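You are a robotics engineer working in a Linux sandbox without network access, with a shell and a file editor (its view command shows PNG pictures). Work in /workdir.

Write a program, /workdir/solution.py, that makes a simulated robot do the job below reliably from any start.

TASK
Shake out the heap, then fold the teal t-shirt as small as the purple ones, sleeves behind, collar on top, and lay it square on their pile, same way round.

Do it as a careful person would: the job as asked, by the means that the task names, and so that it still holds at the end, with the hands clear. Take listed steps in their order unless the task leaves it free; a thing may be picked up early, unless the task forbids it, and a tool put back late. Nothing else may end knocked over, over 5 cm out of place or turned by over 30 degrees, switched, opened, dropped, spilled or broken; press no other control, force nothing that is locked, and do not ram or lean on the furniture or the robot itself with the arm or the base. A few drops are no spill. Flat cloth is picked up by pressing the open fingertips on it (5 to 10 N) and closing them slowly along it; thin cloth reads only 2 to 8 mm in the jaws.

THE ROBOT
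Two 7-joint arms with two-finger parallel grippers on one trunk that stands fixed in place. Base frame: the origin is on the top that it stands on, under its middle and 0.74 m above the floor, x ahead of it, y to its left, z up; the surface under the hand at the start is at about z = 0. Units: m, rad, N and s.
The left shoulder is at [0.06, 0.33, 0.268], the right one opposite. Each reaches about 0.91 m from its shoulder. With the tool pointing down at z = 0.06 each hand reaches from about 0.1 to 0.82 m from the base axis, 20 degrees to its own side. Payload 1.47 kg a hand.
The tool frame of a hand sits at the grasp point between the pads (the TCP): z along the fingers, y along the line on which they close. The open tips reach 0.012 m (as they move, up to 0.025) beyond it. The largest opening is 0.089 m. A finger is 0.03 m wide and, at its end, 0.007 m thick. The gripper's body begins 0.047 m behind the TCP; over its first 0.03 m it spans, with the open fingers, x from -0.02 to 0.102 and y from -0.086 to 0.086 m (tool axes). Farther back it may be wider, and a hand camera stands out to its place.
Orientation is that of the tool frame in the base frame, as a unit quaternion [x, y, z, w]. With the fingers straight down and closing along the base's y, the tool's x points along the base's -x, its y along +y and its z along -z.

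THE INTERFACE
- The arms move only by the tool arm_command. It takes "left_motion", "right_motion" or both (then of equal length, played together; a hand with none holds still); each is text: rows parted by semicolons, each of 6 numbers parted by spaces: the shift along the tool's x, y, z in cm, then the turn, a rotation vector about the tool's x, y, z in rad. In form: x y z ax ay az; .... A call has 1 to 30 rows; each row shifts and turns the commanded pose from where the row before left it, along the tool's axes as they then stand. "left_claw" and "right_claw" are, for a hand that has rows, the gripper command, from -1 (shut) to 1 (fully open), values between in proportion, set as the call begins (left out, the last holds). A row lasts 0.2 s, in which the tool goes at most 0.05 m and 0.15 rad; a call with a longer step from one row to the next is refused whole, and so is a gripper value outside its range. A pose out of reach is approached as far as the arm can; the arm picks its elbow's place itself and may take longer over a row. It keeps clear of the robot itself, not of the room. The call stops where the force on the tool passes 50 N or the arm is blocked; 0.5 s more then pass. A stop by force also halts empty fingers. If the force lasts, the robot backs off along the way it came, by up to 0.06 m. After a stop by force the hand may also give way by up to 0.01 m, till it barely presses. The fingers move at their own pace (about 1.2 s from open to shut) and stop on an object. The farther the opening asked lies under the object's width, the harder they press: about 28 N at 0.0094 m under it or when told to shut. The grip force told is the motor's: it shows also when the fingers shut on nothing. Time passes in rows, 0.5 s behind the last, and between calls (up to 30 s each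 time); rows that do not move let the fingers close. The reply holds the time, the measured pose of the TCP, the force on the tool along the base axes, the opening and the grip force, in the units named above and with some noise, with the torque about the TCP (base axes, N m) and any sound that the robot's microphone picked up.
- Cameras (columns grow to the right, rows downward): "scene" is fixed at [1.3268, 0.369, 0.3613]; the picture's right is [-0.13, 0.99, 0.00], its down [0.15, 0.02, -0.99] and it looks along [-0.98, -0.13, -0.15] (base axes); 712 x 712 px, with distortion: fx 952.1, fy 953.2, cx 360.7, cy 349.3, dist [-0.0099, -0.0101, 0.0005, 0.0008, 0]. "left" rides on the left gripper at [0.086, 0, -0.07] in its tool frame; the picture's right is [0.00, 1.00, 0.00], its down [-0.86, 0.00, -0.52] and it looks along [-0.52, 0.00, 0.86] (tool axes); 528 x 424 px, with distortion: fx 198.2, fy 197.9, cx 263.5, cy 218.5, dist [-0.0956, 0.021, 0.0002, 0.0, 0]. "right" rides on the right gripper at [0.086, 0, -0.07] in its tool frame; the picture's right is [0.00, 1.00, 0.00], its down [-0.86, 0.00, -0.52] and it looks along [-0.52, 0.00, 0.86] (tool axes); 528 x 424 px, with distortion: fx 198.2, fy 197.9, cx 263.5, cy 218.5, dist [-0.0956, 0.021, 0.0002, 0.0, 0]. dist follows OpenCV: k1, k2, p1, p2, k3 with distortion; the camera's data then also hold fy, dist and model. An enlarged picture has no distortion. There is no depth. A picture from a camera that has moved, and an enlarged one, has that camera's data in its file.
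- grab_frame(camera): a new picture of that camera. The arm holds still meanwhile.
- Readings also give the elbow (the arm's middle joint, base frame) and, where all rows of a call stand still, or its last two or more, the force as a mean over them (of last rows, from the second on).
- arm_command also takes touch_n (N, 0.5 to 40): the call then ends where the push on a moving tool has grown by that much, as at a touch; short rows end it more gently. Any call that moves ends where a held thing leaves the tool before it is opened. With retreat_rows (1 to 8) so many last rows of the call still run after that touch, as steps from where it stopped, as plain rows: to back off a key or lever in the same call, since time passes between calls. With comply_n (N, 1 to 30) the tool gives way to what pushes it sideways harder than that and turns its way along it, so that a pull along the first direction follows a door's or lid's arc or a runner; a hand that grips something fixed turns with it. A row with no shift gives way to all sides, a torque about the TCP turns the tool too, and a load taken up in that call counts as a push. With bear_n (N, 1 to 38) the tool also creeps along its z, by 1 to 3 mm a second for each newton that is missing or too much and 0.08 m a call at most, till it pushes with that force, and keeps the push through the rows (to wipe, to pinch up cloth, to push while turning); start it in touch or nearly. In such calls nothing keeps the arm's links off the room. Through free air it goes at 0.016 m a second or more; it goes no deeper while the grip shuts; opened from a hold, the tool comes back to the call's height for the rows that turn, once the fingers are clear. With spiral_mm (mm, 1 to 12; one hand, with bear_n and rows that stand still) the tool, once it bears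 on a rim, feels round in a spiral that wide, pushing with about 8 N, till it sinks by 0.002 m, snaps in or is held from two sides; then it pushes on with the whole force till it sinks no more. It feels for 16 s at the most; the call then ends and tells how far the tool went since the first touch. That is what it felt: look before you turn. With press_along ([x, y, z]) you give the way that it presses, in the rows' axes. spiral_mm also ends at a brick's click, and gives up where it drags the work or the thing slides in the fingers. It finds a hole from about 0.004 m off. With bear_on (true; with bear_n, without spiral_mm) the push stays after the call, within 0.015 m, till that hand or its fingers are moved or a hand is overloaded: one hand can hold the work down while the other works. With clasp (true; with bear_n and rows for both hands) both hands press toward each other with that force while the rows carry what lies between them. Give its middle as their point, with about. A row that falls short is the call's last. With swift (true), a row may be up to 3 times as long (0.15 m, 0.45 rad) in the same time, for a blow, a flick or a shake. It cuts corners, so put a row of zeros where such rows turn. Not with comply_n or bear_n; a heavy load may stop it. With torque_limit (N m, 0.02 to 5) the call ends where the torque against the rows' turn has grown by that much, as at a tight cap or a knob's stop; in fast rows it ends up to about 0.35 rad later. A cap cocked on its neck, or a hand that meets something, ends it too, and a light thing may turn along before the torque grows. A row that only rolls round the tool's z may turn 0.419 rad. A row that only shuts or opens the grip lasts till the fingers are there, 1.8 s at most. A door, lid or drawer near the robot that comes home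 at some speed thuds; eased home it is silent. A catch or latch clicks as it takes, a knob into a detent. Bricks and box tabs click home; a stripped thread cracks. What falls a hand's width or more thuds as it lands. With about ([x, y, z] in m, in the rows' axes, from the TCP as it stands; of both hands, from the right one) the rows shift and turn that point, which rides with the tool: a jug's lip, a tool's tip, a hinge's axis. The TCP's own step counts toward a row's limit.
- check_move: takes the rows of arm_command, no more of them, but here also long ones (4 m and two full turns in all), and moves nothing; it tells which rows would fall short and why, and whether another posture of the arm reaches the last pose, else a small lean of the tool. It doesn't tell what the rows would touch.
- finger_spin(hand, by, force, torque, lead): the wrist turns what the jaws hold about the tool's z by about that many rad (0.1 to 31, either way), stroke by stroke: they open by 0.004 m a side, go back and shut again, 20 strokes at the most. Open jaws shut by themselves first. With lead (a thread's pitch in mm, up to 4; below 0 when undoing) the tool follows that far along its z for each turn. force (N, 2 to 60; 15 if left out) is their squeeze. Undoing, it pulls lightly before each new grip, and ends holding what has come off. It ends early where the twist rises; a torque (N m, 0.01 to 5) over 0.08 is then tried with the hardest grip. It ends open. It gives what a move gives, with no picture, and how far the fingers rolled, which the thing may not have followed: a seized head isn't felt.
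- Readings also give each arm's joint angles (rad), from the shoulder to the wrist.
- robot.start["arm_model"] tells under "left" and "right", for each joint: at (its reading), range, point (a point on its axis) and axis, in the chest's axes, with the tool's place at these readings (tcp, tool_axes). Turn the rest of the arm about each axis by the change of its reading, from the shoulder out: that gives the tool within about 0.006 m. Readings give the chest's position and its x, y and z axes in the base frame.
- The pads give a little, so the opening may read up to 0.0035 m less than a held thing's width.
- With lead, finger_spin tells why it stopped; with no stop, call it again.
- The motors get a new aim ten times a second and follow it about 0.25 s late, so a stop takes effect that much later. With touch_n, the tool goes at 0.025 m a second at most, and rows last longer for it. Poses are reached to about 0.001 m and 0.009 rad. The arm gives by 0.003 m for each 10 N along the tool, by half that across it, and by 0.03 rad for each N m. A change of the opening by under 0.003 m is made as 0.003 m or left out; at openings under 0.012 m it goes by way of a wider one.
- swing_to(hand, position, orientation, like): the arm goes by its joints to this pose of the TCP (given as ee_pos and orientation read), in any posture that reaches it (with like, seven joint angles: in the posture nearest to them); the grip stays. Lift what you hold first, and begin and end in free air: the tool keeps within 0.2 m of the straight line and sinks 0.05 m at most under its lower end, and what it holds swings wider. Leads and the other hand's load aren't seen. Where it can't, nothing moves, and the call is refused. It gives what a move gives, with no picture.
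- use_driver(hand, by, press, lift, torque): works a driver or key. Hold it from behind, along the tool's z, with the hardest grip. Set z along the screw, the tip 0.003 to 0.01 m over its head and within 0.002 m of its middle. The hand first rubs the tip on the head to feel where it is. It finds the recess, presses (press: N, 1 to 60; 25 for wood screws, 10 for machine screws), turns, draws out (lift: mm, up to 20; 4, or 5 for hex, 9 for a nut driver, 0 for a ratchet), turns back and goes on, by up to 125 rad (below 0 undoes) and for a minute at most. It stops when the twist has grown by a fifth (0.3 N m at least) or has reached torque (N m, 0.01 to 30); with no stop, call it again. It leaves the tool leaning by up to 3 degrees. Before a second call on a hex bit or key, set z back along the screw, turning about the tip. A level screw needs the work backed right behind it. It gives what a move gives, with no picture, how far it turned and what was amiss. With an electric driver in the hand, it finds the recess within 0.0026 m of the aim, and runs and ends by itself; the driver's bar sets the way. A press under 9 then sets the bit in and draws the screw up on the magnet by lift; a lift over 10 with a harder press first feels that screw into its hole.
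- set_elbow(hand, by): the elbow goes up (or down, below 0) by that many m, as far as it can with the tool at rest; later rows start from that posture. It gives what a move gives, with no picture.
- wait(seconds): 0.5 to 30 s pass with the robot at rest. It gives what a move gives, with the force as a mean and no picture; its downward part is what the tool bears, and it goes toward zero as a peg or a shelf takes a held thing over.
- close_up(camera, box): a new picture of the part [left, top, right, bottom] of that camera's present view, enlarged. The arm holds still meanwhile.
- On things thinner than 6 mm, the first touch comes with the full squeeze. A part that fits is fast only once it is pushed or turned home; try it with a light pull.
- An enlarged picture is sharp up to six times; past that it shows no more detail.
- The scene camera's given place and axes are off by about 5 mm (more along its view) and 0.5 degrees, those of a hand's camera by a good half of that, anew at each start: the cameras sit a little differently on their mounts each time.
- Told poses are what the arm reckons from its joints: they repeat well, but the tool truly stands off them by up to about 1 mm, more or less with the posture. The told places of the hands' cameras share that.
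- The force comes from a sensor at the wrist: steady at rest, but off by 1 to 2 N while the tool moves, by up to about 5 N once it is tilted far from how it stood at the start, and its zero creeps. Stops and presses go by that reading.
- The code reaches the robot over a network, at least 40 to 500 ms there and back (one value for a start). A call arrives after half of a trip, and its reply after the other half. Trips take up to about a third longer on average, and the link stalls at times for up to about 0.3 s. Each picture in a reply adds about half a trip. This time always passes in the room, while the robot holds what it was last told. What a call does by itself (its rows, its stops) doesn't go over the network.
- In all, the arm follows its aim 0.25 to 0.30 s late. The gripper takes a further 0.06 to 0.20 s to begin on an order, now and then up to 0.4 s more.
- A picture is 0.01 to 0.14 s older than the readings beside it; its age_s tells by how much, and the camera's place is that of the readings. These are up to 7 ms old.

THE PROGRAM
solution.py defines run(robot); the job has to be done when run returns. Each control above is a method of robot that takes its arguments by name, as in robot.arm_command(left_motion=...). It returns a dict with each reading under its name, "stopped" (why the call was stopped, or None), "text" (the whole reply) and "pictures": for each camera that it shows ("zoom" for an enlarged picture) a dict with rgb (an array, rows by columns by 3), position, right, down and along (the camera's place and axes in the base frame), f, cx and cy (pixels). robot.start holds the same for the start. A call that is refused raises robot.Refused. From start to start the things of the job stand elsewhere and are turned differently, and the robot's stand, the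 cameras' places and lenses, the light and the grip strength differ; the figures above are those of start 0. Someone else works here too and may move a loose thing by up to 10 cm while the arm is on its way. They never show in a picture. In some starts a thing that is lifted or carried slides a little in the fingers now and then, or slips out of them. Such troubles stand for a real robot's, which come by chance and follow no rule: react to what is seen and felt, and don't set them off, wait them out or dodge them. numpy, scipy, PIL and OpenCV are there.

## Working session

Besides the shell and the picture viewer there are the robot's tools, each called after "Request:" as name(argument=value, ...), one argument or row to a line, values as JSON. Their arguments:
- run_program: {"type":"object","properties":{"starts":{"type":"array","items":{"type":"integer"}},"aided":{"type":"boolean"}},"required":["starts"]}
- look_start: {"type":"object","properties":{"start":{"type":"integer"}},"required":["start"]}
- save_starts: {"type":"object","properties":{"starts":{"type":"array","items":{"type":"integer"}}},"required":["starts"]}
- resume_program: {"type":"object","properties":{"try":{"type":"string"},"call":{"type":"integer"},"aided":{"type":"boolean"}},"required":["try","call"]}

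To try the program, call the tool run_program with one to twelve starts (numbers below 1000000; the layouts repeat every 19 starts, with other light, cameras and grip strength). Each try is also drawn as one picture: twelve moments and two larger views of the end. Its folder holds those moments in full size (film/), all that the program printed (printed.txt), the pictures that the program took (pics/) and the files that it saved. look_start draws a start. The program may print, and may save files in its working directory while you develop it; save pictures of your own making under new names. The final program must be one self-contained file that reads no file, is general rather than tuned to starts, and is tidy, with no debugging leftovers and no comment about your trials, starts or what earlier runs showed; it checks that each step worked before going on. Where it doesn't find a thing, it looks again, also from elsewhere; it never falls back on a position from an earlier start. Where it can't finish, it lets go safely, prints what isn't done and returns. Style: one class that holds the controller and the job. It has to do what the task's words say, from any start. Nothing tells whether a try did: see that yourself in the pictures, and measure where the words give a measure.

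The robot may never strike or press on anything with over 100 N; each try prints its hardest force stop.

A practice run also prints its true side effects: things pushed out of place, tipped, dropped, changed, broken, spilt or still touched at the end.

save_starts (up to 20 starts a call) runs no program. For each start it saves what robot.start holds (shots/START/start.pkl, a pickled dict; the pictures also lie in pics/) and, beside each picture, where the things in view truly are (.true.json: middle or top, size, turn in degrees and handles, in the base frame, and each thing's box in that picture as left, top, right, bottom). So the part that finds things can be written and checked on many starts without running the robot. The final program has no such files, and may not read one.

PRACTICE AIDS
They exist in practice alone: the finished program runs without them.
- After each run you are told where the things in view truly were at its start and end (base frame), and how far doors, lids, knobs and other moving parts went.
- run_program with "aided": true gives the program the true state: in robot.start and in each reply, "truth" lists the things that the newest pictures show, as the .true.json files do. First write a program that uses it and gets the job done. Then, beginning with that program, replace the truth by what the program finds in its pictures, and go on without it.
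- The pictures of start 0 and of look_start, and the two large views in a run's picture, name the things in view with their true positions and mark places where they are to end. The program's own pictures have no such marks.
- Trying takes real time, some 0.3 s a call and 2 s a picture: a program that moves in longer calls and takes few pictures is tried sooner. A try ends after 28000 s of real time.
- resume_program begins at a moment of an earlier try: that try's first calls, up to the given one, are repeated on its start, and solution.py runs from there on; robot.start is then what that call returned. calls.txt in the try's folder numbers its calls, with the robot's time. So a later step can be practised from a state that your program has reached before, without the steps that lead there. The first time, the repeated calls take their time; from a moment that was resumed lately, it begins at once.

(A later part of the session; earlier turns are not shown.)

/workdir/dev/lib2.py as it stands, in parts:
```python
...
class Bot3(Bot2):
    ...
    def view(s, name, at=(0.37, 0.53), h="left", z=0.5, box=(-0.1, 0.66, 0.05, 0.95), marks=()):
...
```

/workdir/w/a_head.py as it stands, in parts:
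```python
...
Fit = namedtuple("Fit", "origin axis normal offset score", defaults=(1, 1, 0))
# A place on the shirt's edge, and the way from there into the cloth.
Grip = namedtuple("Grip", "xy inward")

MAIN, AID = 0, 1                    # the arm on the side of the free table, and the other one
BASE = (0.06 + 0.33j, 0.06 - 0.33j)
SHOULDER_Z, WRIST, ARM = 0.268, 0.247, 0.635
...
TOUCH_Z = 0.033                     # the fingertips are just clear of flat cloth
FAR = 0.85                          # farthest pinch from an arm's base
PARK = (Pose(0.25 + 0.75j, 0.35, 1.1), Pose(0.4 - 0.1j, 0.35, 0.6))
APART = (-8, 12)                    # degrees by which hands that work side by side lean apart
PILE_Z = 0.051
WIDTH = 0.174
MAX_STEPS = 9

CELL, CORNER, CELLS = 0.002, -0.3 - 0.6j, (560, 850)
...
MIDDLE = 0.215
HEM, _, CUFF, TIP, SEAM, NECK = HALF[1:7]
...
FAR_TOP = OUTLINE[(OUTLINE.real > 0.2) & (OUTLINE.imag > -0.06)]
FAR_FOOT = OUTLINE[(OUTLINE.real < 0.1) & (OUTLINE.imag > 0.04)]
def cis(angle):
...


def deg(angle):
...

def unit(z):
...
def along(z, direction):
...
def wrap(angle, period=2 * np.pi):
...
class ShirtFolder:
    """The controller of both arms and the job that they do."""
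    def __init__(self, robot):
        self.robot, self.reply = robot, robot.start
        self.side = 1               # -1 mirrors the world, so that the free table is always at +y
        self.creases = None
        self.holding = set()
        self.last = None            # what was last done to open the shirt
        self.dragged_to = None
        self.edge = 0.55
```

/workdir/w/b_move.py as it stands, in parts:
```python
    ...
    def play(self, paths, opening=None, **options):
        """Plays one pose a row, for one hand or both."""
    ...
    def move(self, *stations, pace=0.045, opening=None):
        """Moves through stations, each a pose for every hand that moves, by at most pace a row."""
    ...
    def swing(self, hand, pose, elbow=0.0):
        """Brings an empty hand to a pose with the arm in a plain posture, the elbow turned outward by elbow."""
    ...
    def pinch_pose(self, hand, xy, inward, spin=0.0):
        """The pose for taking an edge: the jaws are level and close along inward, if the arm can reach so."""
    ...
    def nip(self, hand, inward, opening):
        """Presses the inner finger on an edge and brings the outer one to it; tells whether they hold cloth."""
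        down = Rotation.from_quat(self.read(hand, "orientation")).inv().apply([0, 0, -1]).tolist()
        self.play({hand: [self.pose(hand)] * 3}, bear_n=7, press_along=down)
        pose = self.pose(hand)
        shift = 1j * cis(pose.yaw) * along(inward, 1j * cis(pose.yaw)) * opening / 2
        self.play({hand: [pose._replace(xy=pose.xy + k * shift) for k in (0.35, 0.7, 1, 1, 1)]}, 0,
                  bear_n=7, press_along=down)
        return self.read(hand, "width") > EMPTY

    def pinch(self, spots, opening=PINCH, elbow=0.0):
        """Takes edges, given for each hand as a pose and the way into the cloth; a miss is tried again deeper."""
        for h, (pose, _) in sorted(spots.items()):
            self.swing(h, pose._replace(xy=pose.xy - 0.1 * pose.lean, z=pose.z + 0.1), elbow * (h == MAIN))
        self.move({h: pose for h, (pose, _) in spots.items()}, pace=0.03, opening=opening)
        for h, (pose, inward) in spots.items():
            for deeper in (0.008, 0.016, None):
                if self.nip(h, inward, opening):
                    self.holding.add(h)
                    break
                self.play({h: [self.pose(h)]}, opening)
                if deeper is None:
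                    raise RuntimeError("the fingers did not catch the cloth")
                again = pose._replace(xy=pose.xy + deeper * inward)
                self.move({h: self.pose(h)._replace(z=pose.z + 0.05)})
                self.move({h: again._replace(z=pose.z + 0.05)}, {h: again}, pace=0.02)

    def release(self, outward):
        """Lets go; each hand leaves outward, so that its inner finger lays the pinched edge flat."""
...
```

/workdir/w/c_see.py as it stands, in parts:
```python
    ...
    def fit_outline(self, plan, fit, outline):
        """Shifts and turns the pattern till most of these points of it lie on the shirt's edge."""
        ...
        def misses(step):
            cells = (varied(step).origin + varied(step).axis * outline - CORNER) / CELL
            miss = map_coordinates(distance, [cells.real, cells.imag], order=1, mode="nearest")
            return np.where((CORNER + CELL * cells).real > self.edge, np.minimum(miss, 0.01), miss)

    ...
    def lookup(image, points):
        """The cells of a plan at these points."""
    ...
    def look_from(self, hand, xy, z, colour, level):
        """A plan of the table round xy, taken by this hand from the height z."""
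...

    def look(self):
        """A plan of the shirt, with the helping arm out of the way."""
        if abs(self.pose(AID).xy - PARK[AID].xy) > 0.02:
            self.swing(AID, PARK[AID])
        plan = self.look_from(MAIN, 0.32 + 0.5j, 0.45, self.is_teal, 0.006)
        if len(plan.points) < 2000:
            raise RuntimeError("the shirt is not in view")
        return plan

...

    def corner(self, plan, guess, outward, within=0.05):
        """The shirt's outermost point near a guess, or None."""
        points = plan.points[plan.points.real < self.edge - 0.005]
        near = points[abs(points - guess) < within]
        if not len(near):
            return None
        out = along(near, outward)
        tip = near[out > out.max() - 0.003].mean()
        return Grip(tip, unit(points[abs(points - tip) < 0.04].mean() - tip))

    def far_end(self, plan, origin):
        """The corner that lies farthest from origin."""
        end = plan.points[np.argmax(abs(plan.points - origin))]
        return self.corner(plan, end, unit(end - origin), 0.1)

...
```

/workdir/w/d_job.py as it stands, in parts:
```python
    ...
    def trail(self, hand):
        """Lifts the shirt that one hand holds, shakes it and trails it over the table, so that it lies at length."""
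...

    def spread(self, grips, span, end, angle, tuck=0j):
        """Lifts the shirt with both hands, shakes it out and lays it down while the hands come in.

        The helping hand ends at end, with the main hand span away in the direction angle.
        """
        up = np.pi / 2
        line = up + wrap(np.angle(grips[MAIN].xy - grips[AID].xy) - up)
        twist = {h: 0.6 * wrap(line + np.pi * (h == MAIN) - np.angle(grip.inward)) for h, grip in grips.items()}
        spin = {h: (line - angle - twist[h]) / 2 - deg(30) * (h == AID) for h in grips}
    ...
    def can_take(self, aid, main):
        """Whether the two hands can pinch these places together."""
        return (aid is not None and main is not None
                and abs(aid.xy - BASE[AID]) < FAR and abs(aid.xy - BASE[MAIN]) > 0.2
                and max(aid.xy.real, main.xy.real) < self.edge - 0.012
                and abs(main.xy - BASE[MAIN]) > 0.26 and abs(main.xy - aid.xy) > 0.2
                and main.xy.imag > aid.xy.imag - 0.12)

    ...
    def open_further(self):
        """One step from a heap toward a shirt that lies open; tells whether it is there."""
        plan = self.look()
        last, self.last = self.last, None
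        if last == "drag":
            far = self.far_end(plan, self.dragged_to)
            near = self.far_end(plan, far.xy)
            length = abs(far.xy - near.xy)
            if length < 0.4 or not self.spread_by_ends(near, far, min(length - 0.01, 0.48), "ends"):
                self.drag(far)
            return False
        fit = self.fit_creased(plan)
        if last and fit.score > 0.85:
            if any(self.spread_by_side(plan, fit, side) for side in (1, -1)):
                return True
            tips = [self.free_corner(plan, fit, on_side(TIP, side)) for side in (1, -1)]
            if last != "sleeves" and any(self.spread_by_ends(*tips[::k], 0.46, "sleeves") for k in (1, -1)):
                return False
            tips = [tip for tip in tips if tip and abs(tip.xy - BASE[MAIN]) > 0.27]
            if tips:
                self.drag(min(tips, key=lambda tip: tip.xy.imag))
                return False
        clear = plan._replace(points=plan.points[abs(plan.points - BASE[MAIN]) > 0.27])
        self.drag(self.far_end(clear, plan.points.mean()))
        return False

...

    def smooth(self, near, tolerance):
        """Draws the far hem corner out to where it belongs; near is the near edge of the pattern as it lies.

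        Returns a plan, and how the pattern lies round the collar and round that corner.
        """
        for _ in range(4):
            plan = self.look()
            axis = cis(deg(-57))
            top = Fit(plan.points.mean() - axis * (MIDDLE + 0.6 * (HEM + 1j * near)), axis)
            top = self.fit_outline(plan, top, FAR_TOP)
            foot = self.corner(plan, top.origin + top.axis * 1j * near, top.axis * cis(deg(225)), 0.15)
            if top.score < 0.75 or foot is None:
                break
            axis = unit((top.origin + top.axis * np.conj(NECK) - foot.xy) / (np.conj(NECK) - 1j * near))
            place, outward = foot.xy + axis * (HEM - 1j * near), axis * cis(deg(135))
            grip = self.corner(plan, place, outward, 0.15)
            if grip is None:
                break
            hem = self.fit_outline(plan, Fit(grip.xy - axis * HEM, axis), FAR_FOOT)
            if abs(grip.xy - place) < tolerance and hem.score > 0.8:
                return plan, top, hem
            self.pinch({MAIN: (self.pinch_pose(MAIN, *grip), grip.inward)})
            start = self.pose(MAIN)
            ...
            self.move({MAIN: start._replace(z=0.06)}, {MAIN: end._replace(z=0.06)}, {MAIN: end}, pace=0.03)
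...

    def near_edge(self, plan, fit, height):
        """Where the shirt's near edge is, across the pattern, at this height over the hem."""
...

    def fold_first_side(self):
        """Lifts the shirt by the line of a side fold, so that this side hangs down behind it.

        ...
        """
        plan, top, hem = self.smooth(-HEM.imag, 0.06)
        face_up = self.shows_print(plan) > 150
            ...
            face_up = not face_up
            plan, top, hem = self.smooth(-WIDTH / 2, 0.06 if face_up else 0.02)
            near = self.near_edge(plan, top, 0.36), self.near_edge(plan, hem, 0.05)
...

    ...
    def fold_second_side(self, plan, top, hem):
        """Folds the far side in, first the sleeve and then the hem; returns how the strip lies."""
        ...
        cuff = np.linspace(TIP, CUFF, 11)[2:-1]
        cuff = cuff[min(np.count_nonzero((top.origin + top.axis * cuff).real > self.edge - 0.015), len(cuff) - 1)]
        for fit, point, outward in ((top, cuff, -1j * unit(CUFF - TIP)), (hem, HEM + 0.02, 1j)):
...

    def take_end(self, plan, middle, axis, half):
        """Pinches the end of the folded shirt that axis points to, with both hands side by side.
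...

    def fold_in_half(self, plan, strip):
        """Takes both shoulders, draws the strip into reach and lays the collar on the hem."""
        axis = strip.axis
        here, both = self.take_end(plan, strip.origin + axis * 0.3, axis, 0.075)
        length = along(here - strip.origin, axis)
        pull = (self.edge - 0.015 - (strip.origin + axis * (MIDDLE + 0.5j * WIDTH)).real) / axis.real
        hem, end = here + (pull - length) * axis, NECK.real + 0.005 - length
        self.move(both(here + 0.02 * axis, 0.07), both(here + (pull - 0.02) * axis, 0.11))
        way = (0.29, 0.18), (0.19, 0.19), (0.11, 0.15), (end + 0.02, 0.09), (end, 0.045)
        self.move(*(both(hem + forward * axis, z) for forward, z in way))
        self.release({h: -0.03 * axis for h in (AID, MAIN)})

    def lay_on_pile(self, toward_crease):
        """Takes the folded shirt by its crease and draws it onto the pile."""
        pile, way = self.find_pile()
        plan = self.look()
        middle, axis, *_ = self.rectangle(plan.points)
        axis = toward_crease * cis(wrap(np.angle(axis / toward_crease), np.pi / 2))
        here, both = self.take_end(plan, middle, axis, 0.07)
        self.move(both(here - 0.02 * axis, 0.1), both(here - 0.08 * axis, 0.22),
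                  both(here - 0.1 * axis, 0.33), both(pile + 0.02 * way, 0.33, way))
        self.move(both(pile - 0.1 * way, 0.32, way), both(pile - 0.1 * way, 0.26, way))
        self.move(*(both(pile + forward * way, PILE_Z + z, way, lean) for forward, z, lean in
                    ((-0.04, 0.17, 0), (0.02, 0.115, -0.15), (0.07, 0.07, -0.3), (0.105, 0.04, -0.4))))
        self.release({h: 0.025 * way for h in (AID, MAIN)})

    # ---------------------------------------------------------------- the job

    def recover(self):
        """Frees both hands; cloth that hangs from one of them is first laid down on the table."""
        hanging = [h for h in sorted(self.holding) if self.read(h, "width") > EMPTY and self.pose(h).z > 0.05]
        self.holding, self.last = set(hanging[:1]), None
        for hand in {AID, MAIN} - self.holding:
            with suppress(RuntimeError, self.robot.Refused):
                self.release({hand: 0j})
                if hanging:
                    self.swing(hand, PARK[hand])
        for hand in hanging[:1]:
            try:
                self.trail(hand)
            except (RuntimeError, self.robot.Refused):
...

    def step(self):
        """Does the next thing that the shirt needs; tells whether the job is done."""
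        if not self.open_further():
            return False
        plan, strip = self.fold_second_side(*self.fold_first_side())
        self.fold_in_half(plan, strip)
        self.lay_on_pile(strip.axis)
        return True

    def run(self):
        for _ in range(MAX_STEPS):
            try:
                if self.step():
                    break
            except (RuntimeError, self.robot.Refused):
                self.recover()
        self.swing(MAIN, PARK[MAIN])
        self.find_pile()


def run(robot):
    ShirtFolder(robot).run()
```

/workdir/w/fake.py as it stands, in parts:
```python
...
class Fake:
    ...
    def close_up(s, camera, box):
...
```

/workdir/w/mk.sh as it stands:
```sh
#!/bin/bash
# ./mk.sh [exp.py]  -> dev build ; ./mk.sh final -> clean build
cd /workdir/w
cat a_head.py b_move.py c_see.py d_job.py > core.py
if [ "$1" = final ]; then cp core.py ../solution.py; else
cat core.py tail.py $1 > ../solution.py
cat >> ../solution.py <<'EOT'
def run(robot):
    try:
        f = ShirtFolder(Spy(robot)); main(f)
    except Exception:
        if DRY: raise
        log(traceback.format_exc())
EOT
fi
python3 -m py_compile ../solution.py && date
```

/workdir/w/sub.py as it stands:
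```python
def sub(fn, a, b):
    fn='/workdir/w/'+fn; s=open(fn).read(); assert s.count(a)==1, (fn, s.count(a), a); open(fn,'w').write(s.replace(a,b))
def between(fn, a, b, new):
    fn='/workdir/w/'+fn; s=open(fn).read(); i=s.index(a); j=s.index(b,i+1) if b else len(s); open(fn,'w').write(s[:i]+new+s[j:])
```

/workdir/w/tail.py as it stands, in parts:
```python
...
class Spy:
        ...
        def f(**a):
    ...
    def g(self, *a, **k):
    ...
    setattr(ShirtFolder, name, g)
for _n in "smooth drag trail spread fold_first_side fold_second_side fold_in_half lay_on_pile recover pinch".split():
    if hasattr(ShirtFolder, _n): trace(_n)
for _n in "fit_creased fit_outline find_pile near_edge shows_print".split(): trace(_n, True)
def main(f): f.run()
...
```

View /workdir/tmp/a.jpg

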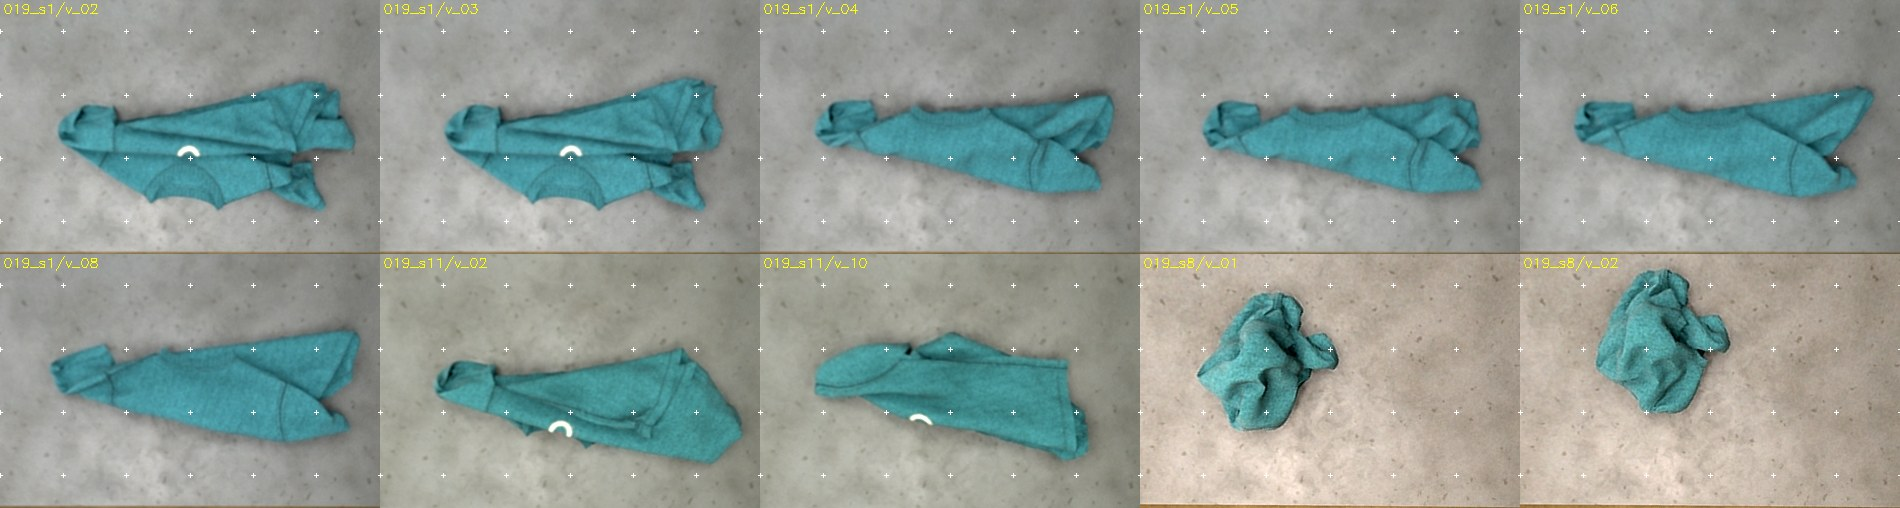

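```bash
cd /workdir/w; mkdir -p old021; cp a_head.py b_move.py c_see.py d_job.py old021/; python3 - <<'P'
from sub import *
# head
sub('a_head.py','''Grip = namedtuple("Grip", "xy inward")
''','''Grip = namedtuple("Grip", "xy inward")
# A folded shirt: its middle, the way from its collar to its crease, its length + i width, and where its print lies.
Packet = namedtuple("Packet", "middle way size picture")
''')
sub('a_head.py','MAX_STEPS = 9\n','PATIENCE = 600                      # seconds after which no new attempt is begun\n')
sub('a_head.py','''        self.edge = 0.55
''','''        self.edge = 0.55
        self.pile = None
''')
sub('a_head.py','PILE_Z = 0.051\n','''VIEWS = ((MAIN, 0.32 + 0.5j), (AID, 0.35 + 0.03j), (MAIN, 0.12 + 0.75j), (AID, 0.38 - 0.35j))
PILE_Z = 0.051
BOARD = 0.155 + 0.135j              # half the board's length and width
''')
# move
sub('b_move.py','''        self.play({hand: [self.pose(hand)] * 3}, bear_n=7, press_along=down)
        pose = self.pose(hand)
''','''        for _ in range(6):
            before = self.pose(hand)
            self.play({hand: [before] * 3}, bear_n=7, press_along=down)
            pose = self.pose(hand)
            if before.z - pose.z < 0.01:
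                break
''')
sub('b_move.py','(0.008, 0.016, None)','(0.011, 0.024, None)')
# see
between('c_see.py','    def look(self):','    def corner(self','''    def search(self, views, z, colour, level):
        """Looks from one place after the other, with the idle arm out of the way, till a thing is in view."""
        for hand, xy in views:
            if abs(self.pose(1 - hand).xy - PARK[1 - hand].xy) > 0.02:
                self.swing(1 - hand, PARK[1 - hand])
            plan = self.look_from(hand, xy, z, colour, level)
            if np.count_nonzero(self.inside(plan.points) > 0.02) > 2000:
                return plan
        raise RuntimeError("a shirt is nowhere in view")

    def look(self):
        """A plan of the teal shirt on the table."""
        return self.search(VIEWS, 0.45, self.is_teal, 0.006)

    def look_on_pile(self):
        """A plan of the teal shirt on the pile."""
        return self.search([(AID, self.pile.middle), *VIEWS], 0.34, self.is_teal, PILE_Z + 0.006)

    def packet(self, plan, colour):
        """Measures a folded shirt; its print lies toward the crease."""
        middle, size, angle = cv2.minAreaRect(np.c_[plan.points.real, plan.points.imag].astype(np.float32))
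        middle, way = complex(*middle), cis(deg(angle + 90 * (size[1] > size[0])))
        inner = np.add.outer(np.linspace(-0.4, 0.4, 60) * max(size), np.linspace(-0.38j, 0.38j, 50) * min(size))
        printed = inner[~self.lookup(colour(plan.rgb), middle + way * inner)]
        picture = printed.mean() if len(printed) > 30 else 0j
        turn = -1 if picture.real < 0 else 1
        return Packet(middle, turn * way, complex(max(size), min(size)), turn * picture)

    def find_pile(self):
        """Measures the purple shirts from right above them."""
        xy = self.pile.middle if self.pile else VIEWS[1][1]
        for _ in range(3):
            plan = self.search([(AID, xy), *VIEWS], 0.34, self.is_purple, PILE_Z - 0.008)
            self.pile = self.packet(plan, self.is_purple)
            xy, before = self.pile.middle, xy
            if abs(xy - before) < 0.06 and self.pile.picture:
                return
        raise RuntimeError("the pile is not plain to see")

    def inside(self, xy):
        """How far these points lie from the table's edge."""
        return self.edge - np.real(xy)

    def beside_board(self, xy):
        """How far these points lie from the board that bears the pile."""
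        local = (xy - self.pile.middle) / self.pile.way
        return np.maximum(abs(local.real) - BOARD.real, abs(local.imag) - BOARD.imag)

''')
sub('c_see.py','plan.points[plan.points.real < self.edge - 0.005]','plan.points[self.inside(plan.points) > 0.005]')
sub('c_see.py','np.where((CORNER + CELL * cells).real > self.edge,','np.where(self.inside(CORNER + CELL * cells) < 0,')
sub('c_see.py','''        end = plan.points[np.argmax(abs(plan.points - origin))]
''','''        end = plan.points[np.argmax(abs(plan.points - origin) * (self.inside(plan.points) > 0.005))]
''')
# job
sub('d_job.py','''                and max(aid.xy.real, main.xy.real) < self.edge - 0.012
''','''                and all(self.inside(g.xy) > 0.012 and self.beside_board(g.xy) > 0.02 for g in (aid, main))
''')
sub('d_job.py','''        last, self.last = self.last, None
        if last == "drag":
''','''        last, self.last = self.last, None
        clear = plan._replace(points=plan.points[(abs(plan.points - BASE[MAIN]) > 0.25)
                                                 & (self.beside_board(plan.points) > 0.04)
                                                 & (self.inside(plan.points) > 0.005)])
        if self.beside_board(plan.points.mean()) < 0 or len(clear.points) < 100:
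            self.take_off_pile()
            return False
        if last == "drag":
''')
sub('d_job.py','''        clear = plan._replace(points=plan.points[abs(plan.points - BASE[MAIN]) > 0.27])
''','')
sub('d_job.py','''    def spread(self, grips''','''    def take_off_pile(self):
        """Lifts the shirt straight off the pile and lays it on the table."""
        points = self.look_on_pile().points
        xy = points[np.argmin(abs(points - self.pile.middle))]
        pose = self.pinch_pose(AID, xy, 1j)._replace(z=PILE_Z + TOUCH_Z + 0.025)
        self.pinch({AID: (pose, 1j)})
        self.move({AID: pose._replace(z=0.45)})
        self.trail(AID)

    def spread(self, grips''')
between('d_job.py','    def smooth(self','    def near_edge','''    def smooth(self, widths, tolerance):
        """Draws the far hem corner out to where it belongs; the hem lies as wide as something between widths.

        Returns a plan, and how the pattern lies round the collar and round that corner.
        """
        usual, width = cis(deg(-57)), np.mean(widths)
        for pulls in range(4):
            plan = self.look()
            top = Fit(plan.points.mean() - usual * (MIDDLE + 0.6 * (2 * HEM - 1j * width)), usual)
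            top = self.fit_outline(plan, top, FAR_TOP)
            foot, grip = (self.corner(plan, top.origin + top.axis * point, top.axis * cis(deg(angle)), 0.15)
                          for point, angle in ((HEM - 1j * width, 225), (HEM, 135)))
            if top.score < 0.8 or abs(np.angle(top.axis / usual)) > deg(18) or not (foot and grip):
                break
            width = np.clip(abs(grip.xy - foot.xy), *widths)
            axis = unit((top.origin + top.axis * np.conj(NECK) - foot.xy) / (np.conj(NECK) - HEM + 1j * width))
            place, outward = foot.xy + 1j * width * axis, axis * cis(deg(135))
            hem = self.fit_outline(plan, Fit(grip.xy - axis * HEM, axis), FAR_FOOT)
            if abs(grip.xy - place) < tolerance + 0.01 * pulls and hem.score > 0.8:
                return plan, top, hem
            if pulls == 3 or abs(place - BASE[MAIN]) > 0.6:
                break
            self.pinch({MAIN: (self.pinch_pose(MAIN, *grip), grip.inward)})
            start = self.pose(MAIN)
            end = start._replace(xy=place - 0.008 * outward + 0.2 * (place - grip.xy), z=0.036,
                                 yaw=start.yaw + np.angle(-outward / grip.inward))
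            self.move({MAIN: start._replace(z=0.06)}, {MAIN: end._replace(z=0.06)}, {MAIN: end}, pace=0.03)
            self.release({MAIN: 0.02 * outward})
        raise RuntimeError("the shirt does not lie flat")

''')
sub('d_job.py','self.smooth(-HEM.imag, 0.06)','self.smooth((0.316, 0.316), 0.06)')
sub('d_job.py','self.smooth(-WIDTH / 2, 0.06 if face_up else 0.02)','self.smooth((0.225, 0.29), 0.06 if face_up else 0.02)')
sub('d_job.py','np.count_nonzero((top.origin + top.axis * cuff).real > self.edge - 0.015)','np.count_nonzero(self.inside(top.origin + top.axis * cuff) < 0.015)')
between('d_job.py','    def fold_in_half(self','    # ---------------------------------------------------------------- the job','''    def fold_in_half(self, plan, strip):
        """Takes both shoulders, draws the strip into reach, short of the board, and lays the collar on the hem."""
        axis = strip.axis
        hems = strip.origin + axis * np.arange(0.04, 0.35, 0.005)
        reach = abs(hems - axis * (0.02 + 0.075j) - BASE[AID])
        room = ((self.inside(hems + axis * (MIDDLE + 0.5j * WIDTH)) > 0.015)
                & (np.minimum(*(self.beside_board(hems + axis * (MIDDLE + 0.025 + y)) for y in (-0.08j, 0.08j))) > 0.02))
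        hem = hems[np.argmax((reach < 0.7) | ((reach < FAR - 0.01) & ~room))]
        here, both = self.take_end(plan, strip.origin + axis * 0.3, axis, 0.075)
        length = along(here - strip.origin, axis)
        end = NECK.real - length - 0.03
        self.move(both(here + 0.02 * axis, 0.07), both(hem + (length - 0.02) * axis, 0.11))
        self.move(*(both(hem + forward * axis, z) for forward, z in
                    ((0.29, 0.18), (0.18, 0.19), (0.09, 0.15), (end + 0.02, 0.09), (end, 0.045))))
        self.release({h: -0.03 * axis for h in (AID, MAIN)})

    def lay_on_pile(self, toward_crease):
        """Takes the folded shirt by its crease and draws it onto the pile."""
        self.find_pile()
        pile, way = self.pile[:2]
        plan = self.look()
        packet = self.packet(plan, self.is_teal)
        axis = toward_crease * cis(wrap(np.angle(packet.way / toward_crease), np.pi / 2))
        if abs(packet.size - self.pile.size) > 0.06 or not packet.picture:
            raise RuntimeError("the shirt is not folded to size")
        here, both = self.take_end(plan, packet.middle, axis, 0.07)
        self.move(both(here - 0.02 * axis, 0.1), both(here - 0.08 * axis, 0.22),
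                  both(here - 0.1 * axis, 0.33), both(pile + 0.02 * way, 0.34, way, -0.15))
        self.move(both(pile - 0.1 * way, 0.32, way, -0.3), both(pile - 0.1 * way, 0.26, way, -0.3))
        self.move(*(both(pile + forward * way, PILE_Z + z, way, lean) for forward, z, lean in
                    ((-0.04, 0.17, -0.3), (0.02, 0.115, -0.3), (0.07, 0.07, -0.3), (0.105, 0.04, -0.4))))
        self.release({h: 0.025 * way for h in (AID, MAIN)})

    def flaws(self):
        """By how much the shirt on the pile misses its edges and its size, sticks out, and has its print aside."""
        plan = self.look_on_pile()
        local, half = (plan.points - self.pile.middle) / self.pile.way, self.pile.size / 2
        ends = [along(local, way) for way in (1, -1, 1j, -1j)]
        over = np.array([end.max() for end in ends]) - [half.real, half.real, half.imag, half.imag]
        out = [end.max() - np.sort(end)[-400] for end in ends]
        packet = self.packet(plan, self.is_teal)
        picture = (packet.middle + packet.way * packet.picture - self.pile.middle) / self.pile.way - self.pile.picture
        return over, over[::2] + over[1::2], np.array(out), picture

''')
between('d_job.py','    def step(self):',None,'''    def step(self):
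        """Does the next thing that the shirt needs; tells whether the job is done."""
        if self.pile is None:
            self.find_pile()
        if not self.open_further():
            return False
        plan, strip = self.fold_second_side(*self.fold_first_side())
        self.fold_in_half(plan, strip)
        self.lay_on_pile(strip.axis)
        self.flaws()
        return True

    def run(self):
        while self.reply["time"] < PATIENCE:
            try:
                if self.step():
                    break
            except (RuntimeError, self.robot.Refused):
                self.recover()


def run(robot):
    ShirtFolder(robot).run()
''')
sub('tail.py','"fit_creased fit_outline find_pile near_edge shows_print"','"fit_creased fit_outline packet flaws near_edge shows_print"')
sub('tail.py','lay_on_pile recover pinch','lay_on_pile take_off_pile recover pinch')
P
cat > x1.py <<'P'
def main(f):
    f.run()
    f.robot.close_up(camera="scene", box=[0, 380, 360, 640])
P
./mk.sh x1.py; cat fake.py; cat syn.py
```

```text
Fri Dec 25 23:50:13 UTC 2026
# kinematic dry run: python3 w/fake.py START pkl pkl ...   (pictures handed out in order)
import sys, pickle, numpy as np, os
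from scipy.spatial.transform import Rotation as Rot
exec(open('/workdir/dev/kin.py').read())
class Refused(Exception): pass
class Out(BaseException): pass
class Fake:
    Refused = Refused
    def __init__(s, start, pics):
        s.start = pickle.load(open('/workdir/shots/%d/start.pkl' % start, 'rb')); s.pics = pics
        s.k = {h: Kin(s.start, h) for h in ('left', 'right')}
        s.st = dict(s.start, stopped=None); s.q = {h: np.array(s.start['arm_model'][h]['at']) for h in s.k}
    def put(s, h):
        tp, tR, pts, _ = s.k[h].fk(s.q[h])
        s.st[h + '_ee_pos'] = list(tp); s.st[h + '_orientation'] = list(Rot.from_matrix(tR).as_quat()); s.st[h + '_joint angles'] = list(s.q[h]); s.st[h + '_elbow'] = list(pts[3])
    def arm_command(s, **a):
        n = 0
        for h in s.k:
            if h + '_motion' not in a: continue
            p, R, _, _ = s.k[h].fk(s.q[h]); ex = 9; worst = 0; dqm = 0
            rows = a[h + '_motion'].split(';'); n = len(rows); assert n <= 30
            for r in rows:
                v = np.array(r.split(), float); m = 3 if a.get('swift') else 1
                assert np.linalg.norm(v[:3]) <= 5 * m + 1e-3, v
                assert np.linalg.norm(v[3:]) <= 0.15 * m + 1e-4, v
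                p = p + R @ v[:3] / 100; R = R @ Rot.from_rotvec(v[3:]).as_matrix()
                q, e = s.k[h].ik(s.q[h], p, R); dqm = max(dqm, abs(q - s.q[h]).max()); s.q[h] = q; worst = max(worst, e)
                pts = s.k[h].fk(q)[2]; ex = min(ex, pts[2][0], pts[3][0])
            s.put(h)
            if h + '_claw' in a: s.st[h + '_width'] = max(0.003, (a[h + '_claw'] + 1) / 2 * 0.089)
            if ex < -0.12 or worst > 0.003 or dqm > 0.6: print('      !!!! [%s rows %d minelbowx %.2f err %.3f dq %.2f]' % (h, n, ex, worst, dqm))
        s.st['time'] += 0.2 * n + 0.65
        return dict(s.st)
    def swing_to(s, hand, position, orientation, like=None):
        q, e = s.k[hand].ik(like, np.array(position), Rot.from_quat(orientation).as_matrix(), 100); s.q[hand] = q; s.put(hand); s.st['time'] += 2
        if e > 0.003: print('      !!!! swing err', e)
        return dict(s.st)
    def close_up(s, camera, box):
        if not s.pics: raise Out()
        return dict(s.st, pictures={'zoom': pickle.load(open('/workdir/' + s.pics.pop(0), 'rb'))['pic']})
    def grab_frame(s, camera): return dict(s.st, pictures={camera: s.start['pictures'][camera]})
    def wait(s, seconds): return dict(s.st)
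if __name__ == '__main__':
    os.makedirs('/tmp/dry', exist_ok=True); os.chdir('/tmp/dry')
    G = {'DRY': True}; exec(open('/workdir/solution.py').read(), G)
    try: G['run'](Fake(int(sys.argv[1]), sys.argv[2:]))
    except Out: print('out of pictures')
import pickle
exec(open('/workdir/w/core.py').read())
d=pickle.load(open('/workdir/runs/018_start2/v_11.pkl','rb')); p=d['pic']
def make(name,origin,th,near,far=1,spot=False):
    im=np.full(p['rgb'].shape,120,np.uint8)
    def px(z):
        r=np.c_[z.real,z.imag,np.full(len(z),0.006)]-p['position']; x,y,w=(r@np.array([p[k] for k in('right','down','along')]).T).T
        return np.rint(np.c_[p['cx']+p['f']*x/w,p['cy']+p['f']*y/w]).astype(np.int32)
    z=origin+cis(deg(th))*(OUTLINE.real+1j*np.clip(OUTLINE.imag,near,far)); z=np.minimum(z.real,0.555)+1j*z.imag
    cv2.fillPoly(im,[px(z)],(40,120,120))
    if spot: cv2.fillPoly(im,[px(origin+cis(deg(th))*np.array([.22-.05j,.22+.05j,.28+.05j,.28-.05j]))],(200,200,200))
    pickle.dump(dict(d,pic=dict(p,rgb=im)),open('/workdir/tmp/%s.pkl'%name,'wb'))
ax=cis(deg(-56)); make('S',0.17+0.255j-ax*(0.31-0.215j),-56,-1)
ax=cis(deg(-62)); make('U',0.26+0.28j-ax*(0.385-0.09j),-62,-0.09)
ax=cis(deg(-52)); make('Q',0.33+0.32j-ax*(0.385-0.09j),-52,-0.09); make('T',0.33+0.32j-ax*(0.385-0.09j),-52,-0.09,0.09)
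```

```bash
cd /workdir; a=runs/021_start11/v_; b=runs/019_start11/v_; time python3 w/fake.py 11 ${a}07.pkl ${b}01.pkl ${b}02.pkl ${b}04.pkl ${a}01.pkl ${a}02.pkl ${a}03.pkl ${a}05.pkl ${a}06.pkl ${a}07.pkl ${a}08.pkl ${a}09.pkl | cut -c1-230 | awk '/^> fold_in_half/{p=1} p||!/^  #[0-9]+ t=/'
```

```text
  #3 PIC v_01 right 
= packet [(0.335,0.006) (0.994,0.110) (0.210,0.176) (0.053,-0.005)]
  #6 PIC v_02 left 
= fit_creased Fit(O=(0.201,0.397) th=-40 n=-91 off=-0.001 sc=0.587)
> drag [G((0.320,0.513) in-110)] 
> pinch [{0:[(0.320,0.513,0.033 y-20 l0@0) (-0.338,-0.941)]}] 
> trail [0] 
  #18 PIC v_03 left 
> spread [{1:G((0.354,0.289) in87) 0:G((0.435,0.769) in-107)} 0.477 (0.300,0.300) 2.042] 
> pinch [{1:[(0.354,0.289,0.033 y-3 l11@-3) (0.058,0.998)] 0:[(0.435,0.769,0.033 y-17 l0@0) (-0.298,-0.955)]}] 
  #35 PIC v_04 left 
= fit_creased Fit(O=(0.479,0.649) th=-154 n=-6 off=0.126 sc=0.931)
> spread [{1:G((0.277,0.301) in96) 0:G((0.531,0.497) in116)} 0.298 (0.170,0.255) 1.955] 
> pinch [{1:[(0.277,0.301,0.033 y6 l5@6) (-0.099,0.995)] 0:[(0.531,0.497,0.033 y26 l0@0) (-0.437,0.899)]}] 
> fold_first_side [] 
> smooth [[0.316 0.316] 0.060] 
  #52 PIC v_05 left 
= fit_outline Fit(O=(0.204,0.647) th=-63 n=0 off=1.000 sc=0.976)
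= fit_outline Fit(O=(0.168,0.619) th=-53 n=0 off=1.000 sc=1.000)
= shows_print 1085
> spread [{1:G((0.481,0.350) in117) 0:G((0.305,0.698) in-143)} 0.360 (0.320,0.315) 2.443 (0.072,0.069)] 
> pinch [{1:[(0.481,0.351,0.033 y30 l41@30) (-0.459,0.889)] 0:[(0.305,0.698,0.033 y-53 l0@0) (-0.794,-0.608)]}] 
> smooth [[0.225 0.290] 0.020] 
  #70 PIC v_06 left 
= fit_outline Fit(O=(0.184,0.683) th=-59 n=0 off=1.000 sc=0.951)
= fit_outline Fit(O=(0.143,0.618) th=-43 n=0 off=1.000 sc=1.000)
= near_edge -0.096
= near_edge -0.066
> fold_second_side [plan Fit(O=(0.184,0.683) th=-59 n=0 off=1.000 sc=0.951) Fit(O=(0.143,0.618) th=-43 n=0 off=1.000 sc=1.000)] 
= near_edge -0.096
= near_edge -0.066
> pinch [{0:[(0.530,0.561,0.033 y-29 l0@0) (-0.488,-0.873)]}] 
      !!!! [left rows 3 minelbowx -0.13 err 0.000 dq 0.25]
  #80 PIC v_07 left 
> pinch [{0:[(0.277,0.733,0.033 y-43 l0@0) (-0.681,-0.732)]}] 
  #90 PIC v_08 left 
= fit_outline Fit(O=(0.176,0.673) th=-60 n=0 off=1.000 sc=0.867)
> fold_in_half [plan Fit(O=(0.176,0.673) th=-60 n=0 off=1.000 sc=0.867)] 
> pinch [{1:[(0.312,0.289,0.033 y30 l12@30) (-0.501,0.865)] 0:[(0.446,0.357,0.033 y30 l8@-150) (-0.501,0.865)]} 0.044 0.500] 
  #91 t=148.0/2 swi l p=[0.458 0.364 0.133] F=[0. 0. 0.] w=0.0890 e=[0.11 0.34 0.56] q=[ 0.5 -0.  -0.6  2.3  0.1  1.   0.4]
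  #92 t=150.0/2 swi r p=[0.294 0.278 0.133] F=[0. 0. 0.] w=0.0250 e=[ 0.13 -0.13  0.48] q=[ 1.2  0.6  0.   1.5 -0.2  0.9  0.8]
  #93 t=151.4/2 arm l p=[0.446 0.357 0.033] F=[0. 0. 0.] w=0.0440 e=[0.17 0.31 0.54] q=[ 0.5  0.2 -0.5  2.4  0.3  0.7  0.2]
  #93 t=151.4/2 arm r p=[0.312 0.289 0.033] F=[0. 0. 0.] w=0.0440 e=[ 0.15 -0.1   0.43] q=[ 1.2  0.8  0.   1.5 -0.2  0.7  0.8]
  #94 t=152.7/2 arm r p=[0.312 0.289 0.033] F=[0. 0. 0.] w=0.0440 e=[ 0.15 -0.1   0.43] q=[ 1.2  0.8  0.   1.5 -0.2  0.7  0.8]
  #95 t=154.3/2 arm r p=[0.301 0.308 0.033] F=[0. 0. 0.] w=0.0030 e=[ 0.14 -0.09  0.42] q=[ 1.2  0.8  0.   1.4 -0.2  0.7  0.9]
  #96 t=155.6/2 arm l p=[0.446 0.357 0.033] F=[0. 0. 0.] w=0.0440 e=[0.17 0.31 0.54] q=[ 0.5  0.2 -0.5  2.4  0.3  0.7  0.2]
  #97 t=157.2/2 arm l p=[0.435 0.376 0.033] F=[0. 0. 0.] w=0.0030 e=[0.16 0.31 0.55] q=[ 0.4  0.2 -0.6  2.5  0.3  0.7  0.2]
  #98 t=159.3/2 arm l p=[0.575 0.134 0.11 ] F=[0. 0. 0.] w=0.0030 e=[0.22 0.24 0.5 ] q=[ 0.6  0.5 -0.4  1.7  0.3  1.1  0.6]
  #98 t=159.3/2 arm r p=[0.441 0.066 0.11 ] F=[0. 0. 0.] w=0.0030 e=[ 0.15 -0.23  0.53] q=[ 0.8  0.3  0.   2.1 -0.1  0.6  0.4]
  #99 t=162.6/2 arm l p=[0.402 0.432 0.045] F=[0. 0. 0.] w=0.0030 e=[0.14 0.33 0.56] q=[ 0.4  0.1 -0.7  2.5  0.2  0.7  0.1]
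  #99 t=162.6/2 arm r p=[0.269 0.363 0.045] F=[0. 0. 0.] w=0.0030 e=[ 0.13 -0.08  0.41] q=[ 1.3  0.9  0.   1.3 -0.3  0.6  1. ]
  #100 t=163.4/2 arm l p=[0.402 0.432 0.045] F=[0. 0. 0.] w=0.0250 e=[0.14 0.33 0.56] q=[ 0.4  0.1 -0.7  2.5  0.2  0.7  0.1]
  #100 t=163.4/2 arm r p=[0.269 0.363 0.045] F=[0. 0. 0.] w=0.0250 e=[ 0.13 -0.08  0.41] q=[ 1.3  0.9  0.   1.3 -0.3  0.6  1. ]
  #101 t=164.7/2 arm l p=[0.393 0.461 0.135] F=[0. 0. 0.] w=0.0250 e=[0.06 0.37 0.56] q=[ 0.4 -0.2 -0.8  2.4 -0.1  1.   0.3]
  #101 t=164.7/2 arm r p=[0.243 0.377 0.135] F=[0. 0. 0.] w=0.0250 e=[ 0.12 -0.1   0.44] q=[ 1.3  0.8  0.1  1.3 -0.3  0.7  1. ]
> lay_on_pile [(0.501,-0.865)] 
  #102 t=166.7/2 swi l p=[0.25 0.75 0.35] F=[0. 0. 0.] w=0.0250 e=[0.07 0.36 0.56] q=[-1.1 -0.1 -0.   1.8  0.   1.4 -0. ]
  #103 t=168.7/2 swi r p=[0.335 0.006 0.34 ] F=[0. 0. 0.] w=0.0250 e=[ 0.03 -0.36  0.56] q=[ 0.9 -0.3 -0.   2.1 -0.   1.1 -0. ]
  #104 t=169.5/2 arm r p=[0.335 0.006 0.34 ] F=[0. 0. 0.] w=0.0890 e=[ 0.03 -0.36  0.56] q=[ 0.9 -0.3 -0.   2.1 -0.   1.1 -0. ]
  #105 PIC v_09 right 
= packet [(0.334,0.010) (1.000,0.017) (0.208,0.198) (0.050,-0.004)]
  #106 t=171.5/2 swi r p=[ 0.4  -0.1   0.35] F=[0. 0. 0.] w=0.0890 e=[ 0.05 -0.34  0.57] q=[ 0.6 -0.2 -0.   1.9 -0.   1.4 -0. ]
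  #107 t=173.5/2 swi l p=[0.32 0.5  0.45] F=[0. 0. 0.] w=0.0250 e=[-0.08  0.3   0.53] q=[-0.3 -0.7 -0.2  2.  -0.1  1.6  0.1]
  #108 t=174.3/2 arm l p=[0.32 0.5  0.45] F=[0. 0. 0.] w=0.0890 e=[-0.08  0.3   0.53] q=[-0.3 -0.7 -0.2  2.  -0.1  1.6  0.1]
  #109 PIC v_10 left 
= packet [(0.397,0.284) (0.506,-0.863) (0.218,0.205) (0.044,0.012)]
> pinch [{1:[(0.386,0.163,0.033 y30 l12@30) (-0.506,0.863)] 0:[(0.499,0.247,0.033 y30 l8@-150) (-0.506,0.863)]} 0.044 0.500] 
  #110 t=176.3/2 swi l p=[0.511 0.254 0.133] F=[0. 0. 0.] w=0.0890 e=[0.15 0.29 0.55] q=[ 0.7  0.2 -0.6  2.1  0.2  1.   0.5]
  #111 t=178.3/2 swi r p=[0.368 0.152 0.133] F=[0. 0. 0.] w=0.0890 e=[ 0.14 -0.21  0.53] q=[ 1.   0.3  0.   2.  -0.2  0.7  0.6]
  #112 t=179.8/2 arm l p=[0.499 0.247 0.033] F=[0. 0. 0.] w=0.0440 e=[0.19 0.25 0.52] q=[ 0.7  0.4 -0.6  2.2  0.4  0.8  0.4]
  #112 t=179.8/2 arm r p=[0.386 0.163 0.033] F=[0. 0. 0.] w=0.0440 e=[ 0.17 -0.16  0.49] q=[ 1.   0.6  0.   1.9 -0.2  0.5  0.7]
  #113 t=181.0/2 arm r p=[0.386 0.163 0.033] F=[0. 0. 0.] w=0.0440 e=[ 0.17 -0.16  0.49] q=[ 1.   0.6  0.   1.9 -0.2  0.5  0.7]
  #114 t=182.7/2 arm r p=[0.375 0.182 0.033] F=[0. 0. 0.] w=0.0030 e=[ 0.17 -0.15  0.48] q=[ 1.   0.6  0.   1.9 -0.2  0.5  0.7]
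  #115 t=183.9/2 arm l p=[0.499 0.247 0.033] F=[0. 0. 0.] w=0.0440 e=[0.19 0.25 0.52] q=[ 0.7  0.4 -0.6  2.2  0.4  0.8  0.4]
  #116 t=185.6/2 arm l p=[0.488 0.266 0.033] F=[0. 0. 0.] w=0.0030 e=[0.19 0.26 0.53] q=[ 0.7  0.4 -0.6  2.3  0.4  0.7  0.3]
  #117 t=189.7/2 arm l p=[0.345 0.08  0.34 ] F=[0. 0. 0.] w=0.0030 e=[0.03 0.36 0.56] q=[ 0.7 -0.3 -0.1  2.   0.2  1.4  2.2]
  #117 t=189.7/2 arm r p=[ 0.363 -0.06   0.34 ] F=[0. 0. 0.] w=0.0030 e=[ 0.05 -0.35  0.56] q=[ 0.8 -0.3 -0.2  2.   0.2  1.4 -1. ]
  #118 t=191.3/2 arm l p=[0.225 0.078 0.26 ] F=[0. 0. 0.] w=0.0030 e=[-0.01  0.41  0.55] q=[ 0.8 -0.5 -0.   2.4  0.3  1.3  2.3]
  #118 t=191.3/2 arm r p=[ 0.243 -0.062  0.26 ] F=[0. 0. 0.] w=0.0030 e=[ 0.01 -0.4   0.55] q=[ 0.8 -0.5 -0.1  2.4  0.3  1.3 -0.9]
  #119 t=193.6/2 arm l p=[0.43  0.082 0.091] F=[0. 0. 0.] w=0.0030 e=[0.18 0.25 0.53] q=[ 0.7  0.3 -0.2  2.   0.4  1.1  1.8]
  #119 t=193.6/2 arm r p=[ 0.448 -0.058  0.091] F=[0. 0. 0.] w=0.0030 e=[ 0.19 -0.24  0.52] q=[ 0.7  0.4 -0.3  1.9  0.5  1.2 -1.4]
  #120 t=194.4/2 arm l p=[0.43  0.082 0.091] F=[0. 0. 0.] w=0.0250 e=[0.18 0.25 0.53] q=[ 0.7  0.3 -0.2  2.   0.4  1.1  1.8]
  #120 t=194.4/2 arm r p=[ 0.448 -0.058  0.091] F=[0. 0. 0.] w=0.0250 e=[ 0.19 -0.24  0.52] q=[ 0.7  0.4 -0.3  1.9  0.5  1.2 -1.4]
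  #121 t=195.7/2 arm l p=[0.475 0.089 0.181] F=[0. 0. 0.] w=0.0250 e=[0.18 0.26 0.53] q=[ 0.6  0.3 -0.3  1.8  0.4  1.4  1.8]
  #121 t=195.7/2 arm r p=[ 0.493 -0.068  0.181] F=[0. 0. 0.] w=0.0250 e=[ 0.2  -0.25  0.52] q=[ 0.6  0.4 -0.3  1.7  0.4  1.4 -1.4]
  #122 t=197.7/2 swi l p=[0.25 0.75 0.35] F=[0. 0. 0.] w=0.0250 e=[0.07 0.36 0.56] q=[-1.1 -0.1 -0.   1.8  0.   1.4 -0. ]
  #123 t=199.7/2 swi r p=[0.334 0.01  0.34 ] F=[0. 0. 0.] w=0.0250 e=[ 0.03 -0.36  0.56] q=[ 0.9 -0.3 -0.   2.1 -0.   1.1 -0. ]
  #124 t=200.5/2 arm r p=[0.334 0.01  0.34 ] F=[0. 0. 0.] w=0.0890 e=[ 0.03 -0.36  0.56] q=[ 0.9 -0.3 -0.   2.1 -0.   1.1 -0. ]
  #125 PIC v_11 right 
= packet [(0.394,0.307) (0.470,-0.883) (0.211,0.186) (0.064,-0.007)]
= flaws [[ 0.08  -0.05   0.326 -0.267] [0.031 0.059] [0.029 0.034 0.033 0.032] (0.037,0.240)]
  #126 PIC v_12 scene 
real	0m3.206s
user	0m3.991s
sys	0m0.319s
```

```bash
cd /workdir/w; python3 - <<'P'
from sub import *
sub('c_see.py','''            self.pile = self.packet(plan, self.is_purple)
''','''            pile = self.packet(plan, self.is_purple)
            self.pile = pile._replace(middle=pile.middle - 0.004 * pile.way, size=pile.size + 0.016 + 0.012j)
''')
sub('d_job.py','(0.105, 0.04, -0.4)','(0.108, 0.04, -0.4)')
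P
./mk.sh x1.py; cd ..; a=runs/021_start11/v_; b=runs/019_start11/v_; python3 w/fake.py 11 ${a}07.pkl ${b}01.pkl ${b}02.pkl ${b}04.pkl ${a}01.pkl ${a}02.pkl ${a}05.pkl ${a}06.pkl ${a}07.pkl ${a}08.pkl ${a}09.pkl ${a}10.pkl | cut -c1-230 | grep -E '^(=|!|>)|!!!!' | tail -9
```

```text
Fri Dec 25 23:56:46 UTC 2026
= fit_outline Fit(O=(0.176,0.675) th=-60 n=0 off=1.000 sc=0.908)
> fold_in_half [plan Fit(O=(0.176,0.675) th=-60 n=0 off=1.000 sc=0.908)] 
> pinch [{1:[(0.312,0.288,0.033 y30 l12@30) (-0.500,0.866)] 0:[(0.445,0.359,0.033 y30 l8@-150) (-0.500,0.866)]} 0.044 0.500] 
> lay_on_pile [(0.500,-0.866)] 
= packet [(0.335,0.006) (0.994,0.110) (0.210,0.176) (0.053,-0.005)]
= packet [(0.395,0.282) (0.476,-0.879) (0.233,0.207) (0.071,-0.008)]
> pinch [{1:[(0.385,0.153,0.033 y28 l12@28) (-0.476,0.879)] 0:[(0.506,0.223,0.033 y28 l8@-152) (-0.476,0.879)]} 0.044 0.500] 
= packet [(0.333,0.015) (0.989,0.147) (0.227,0.205) (0.070,-0.011)]
= flaws [[ 0.004  0.     0.018 -0.001] [0.004 0.016] [0.013 0.017 0.01  0.013] (0.020,0.005)]
```

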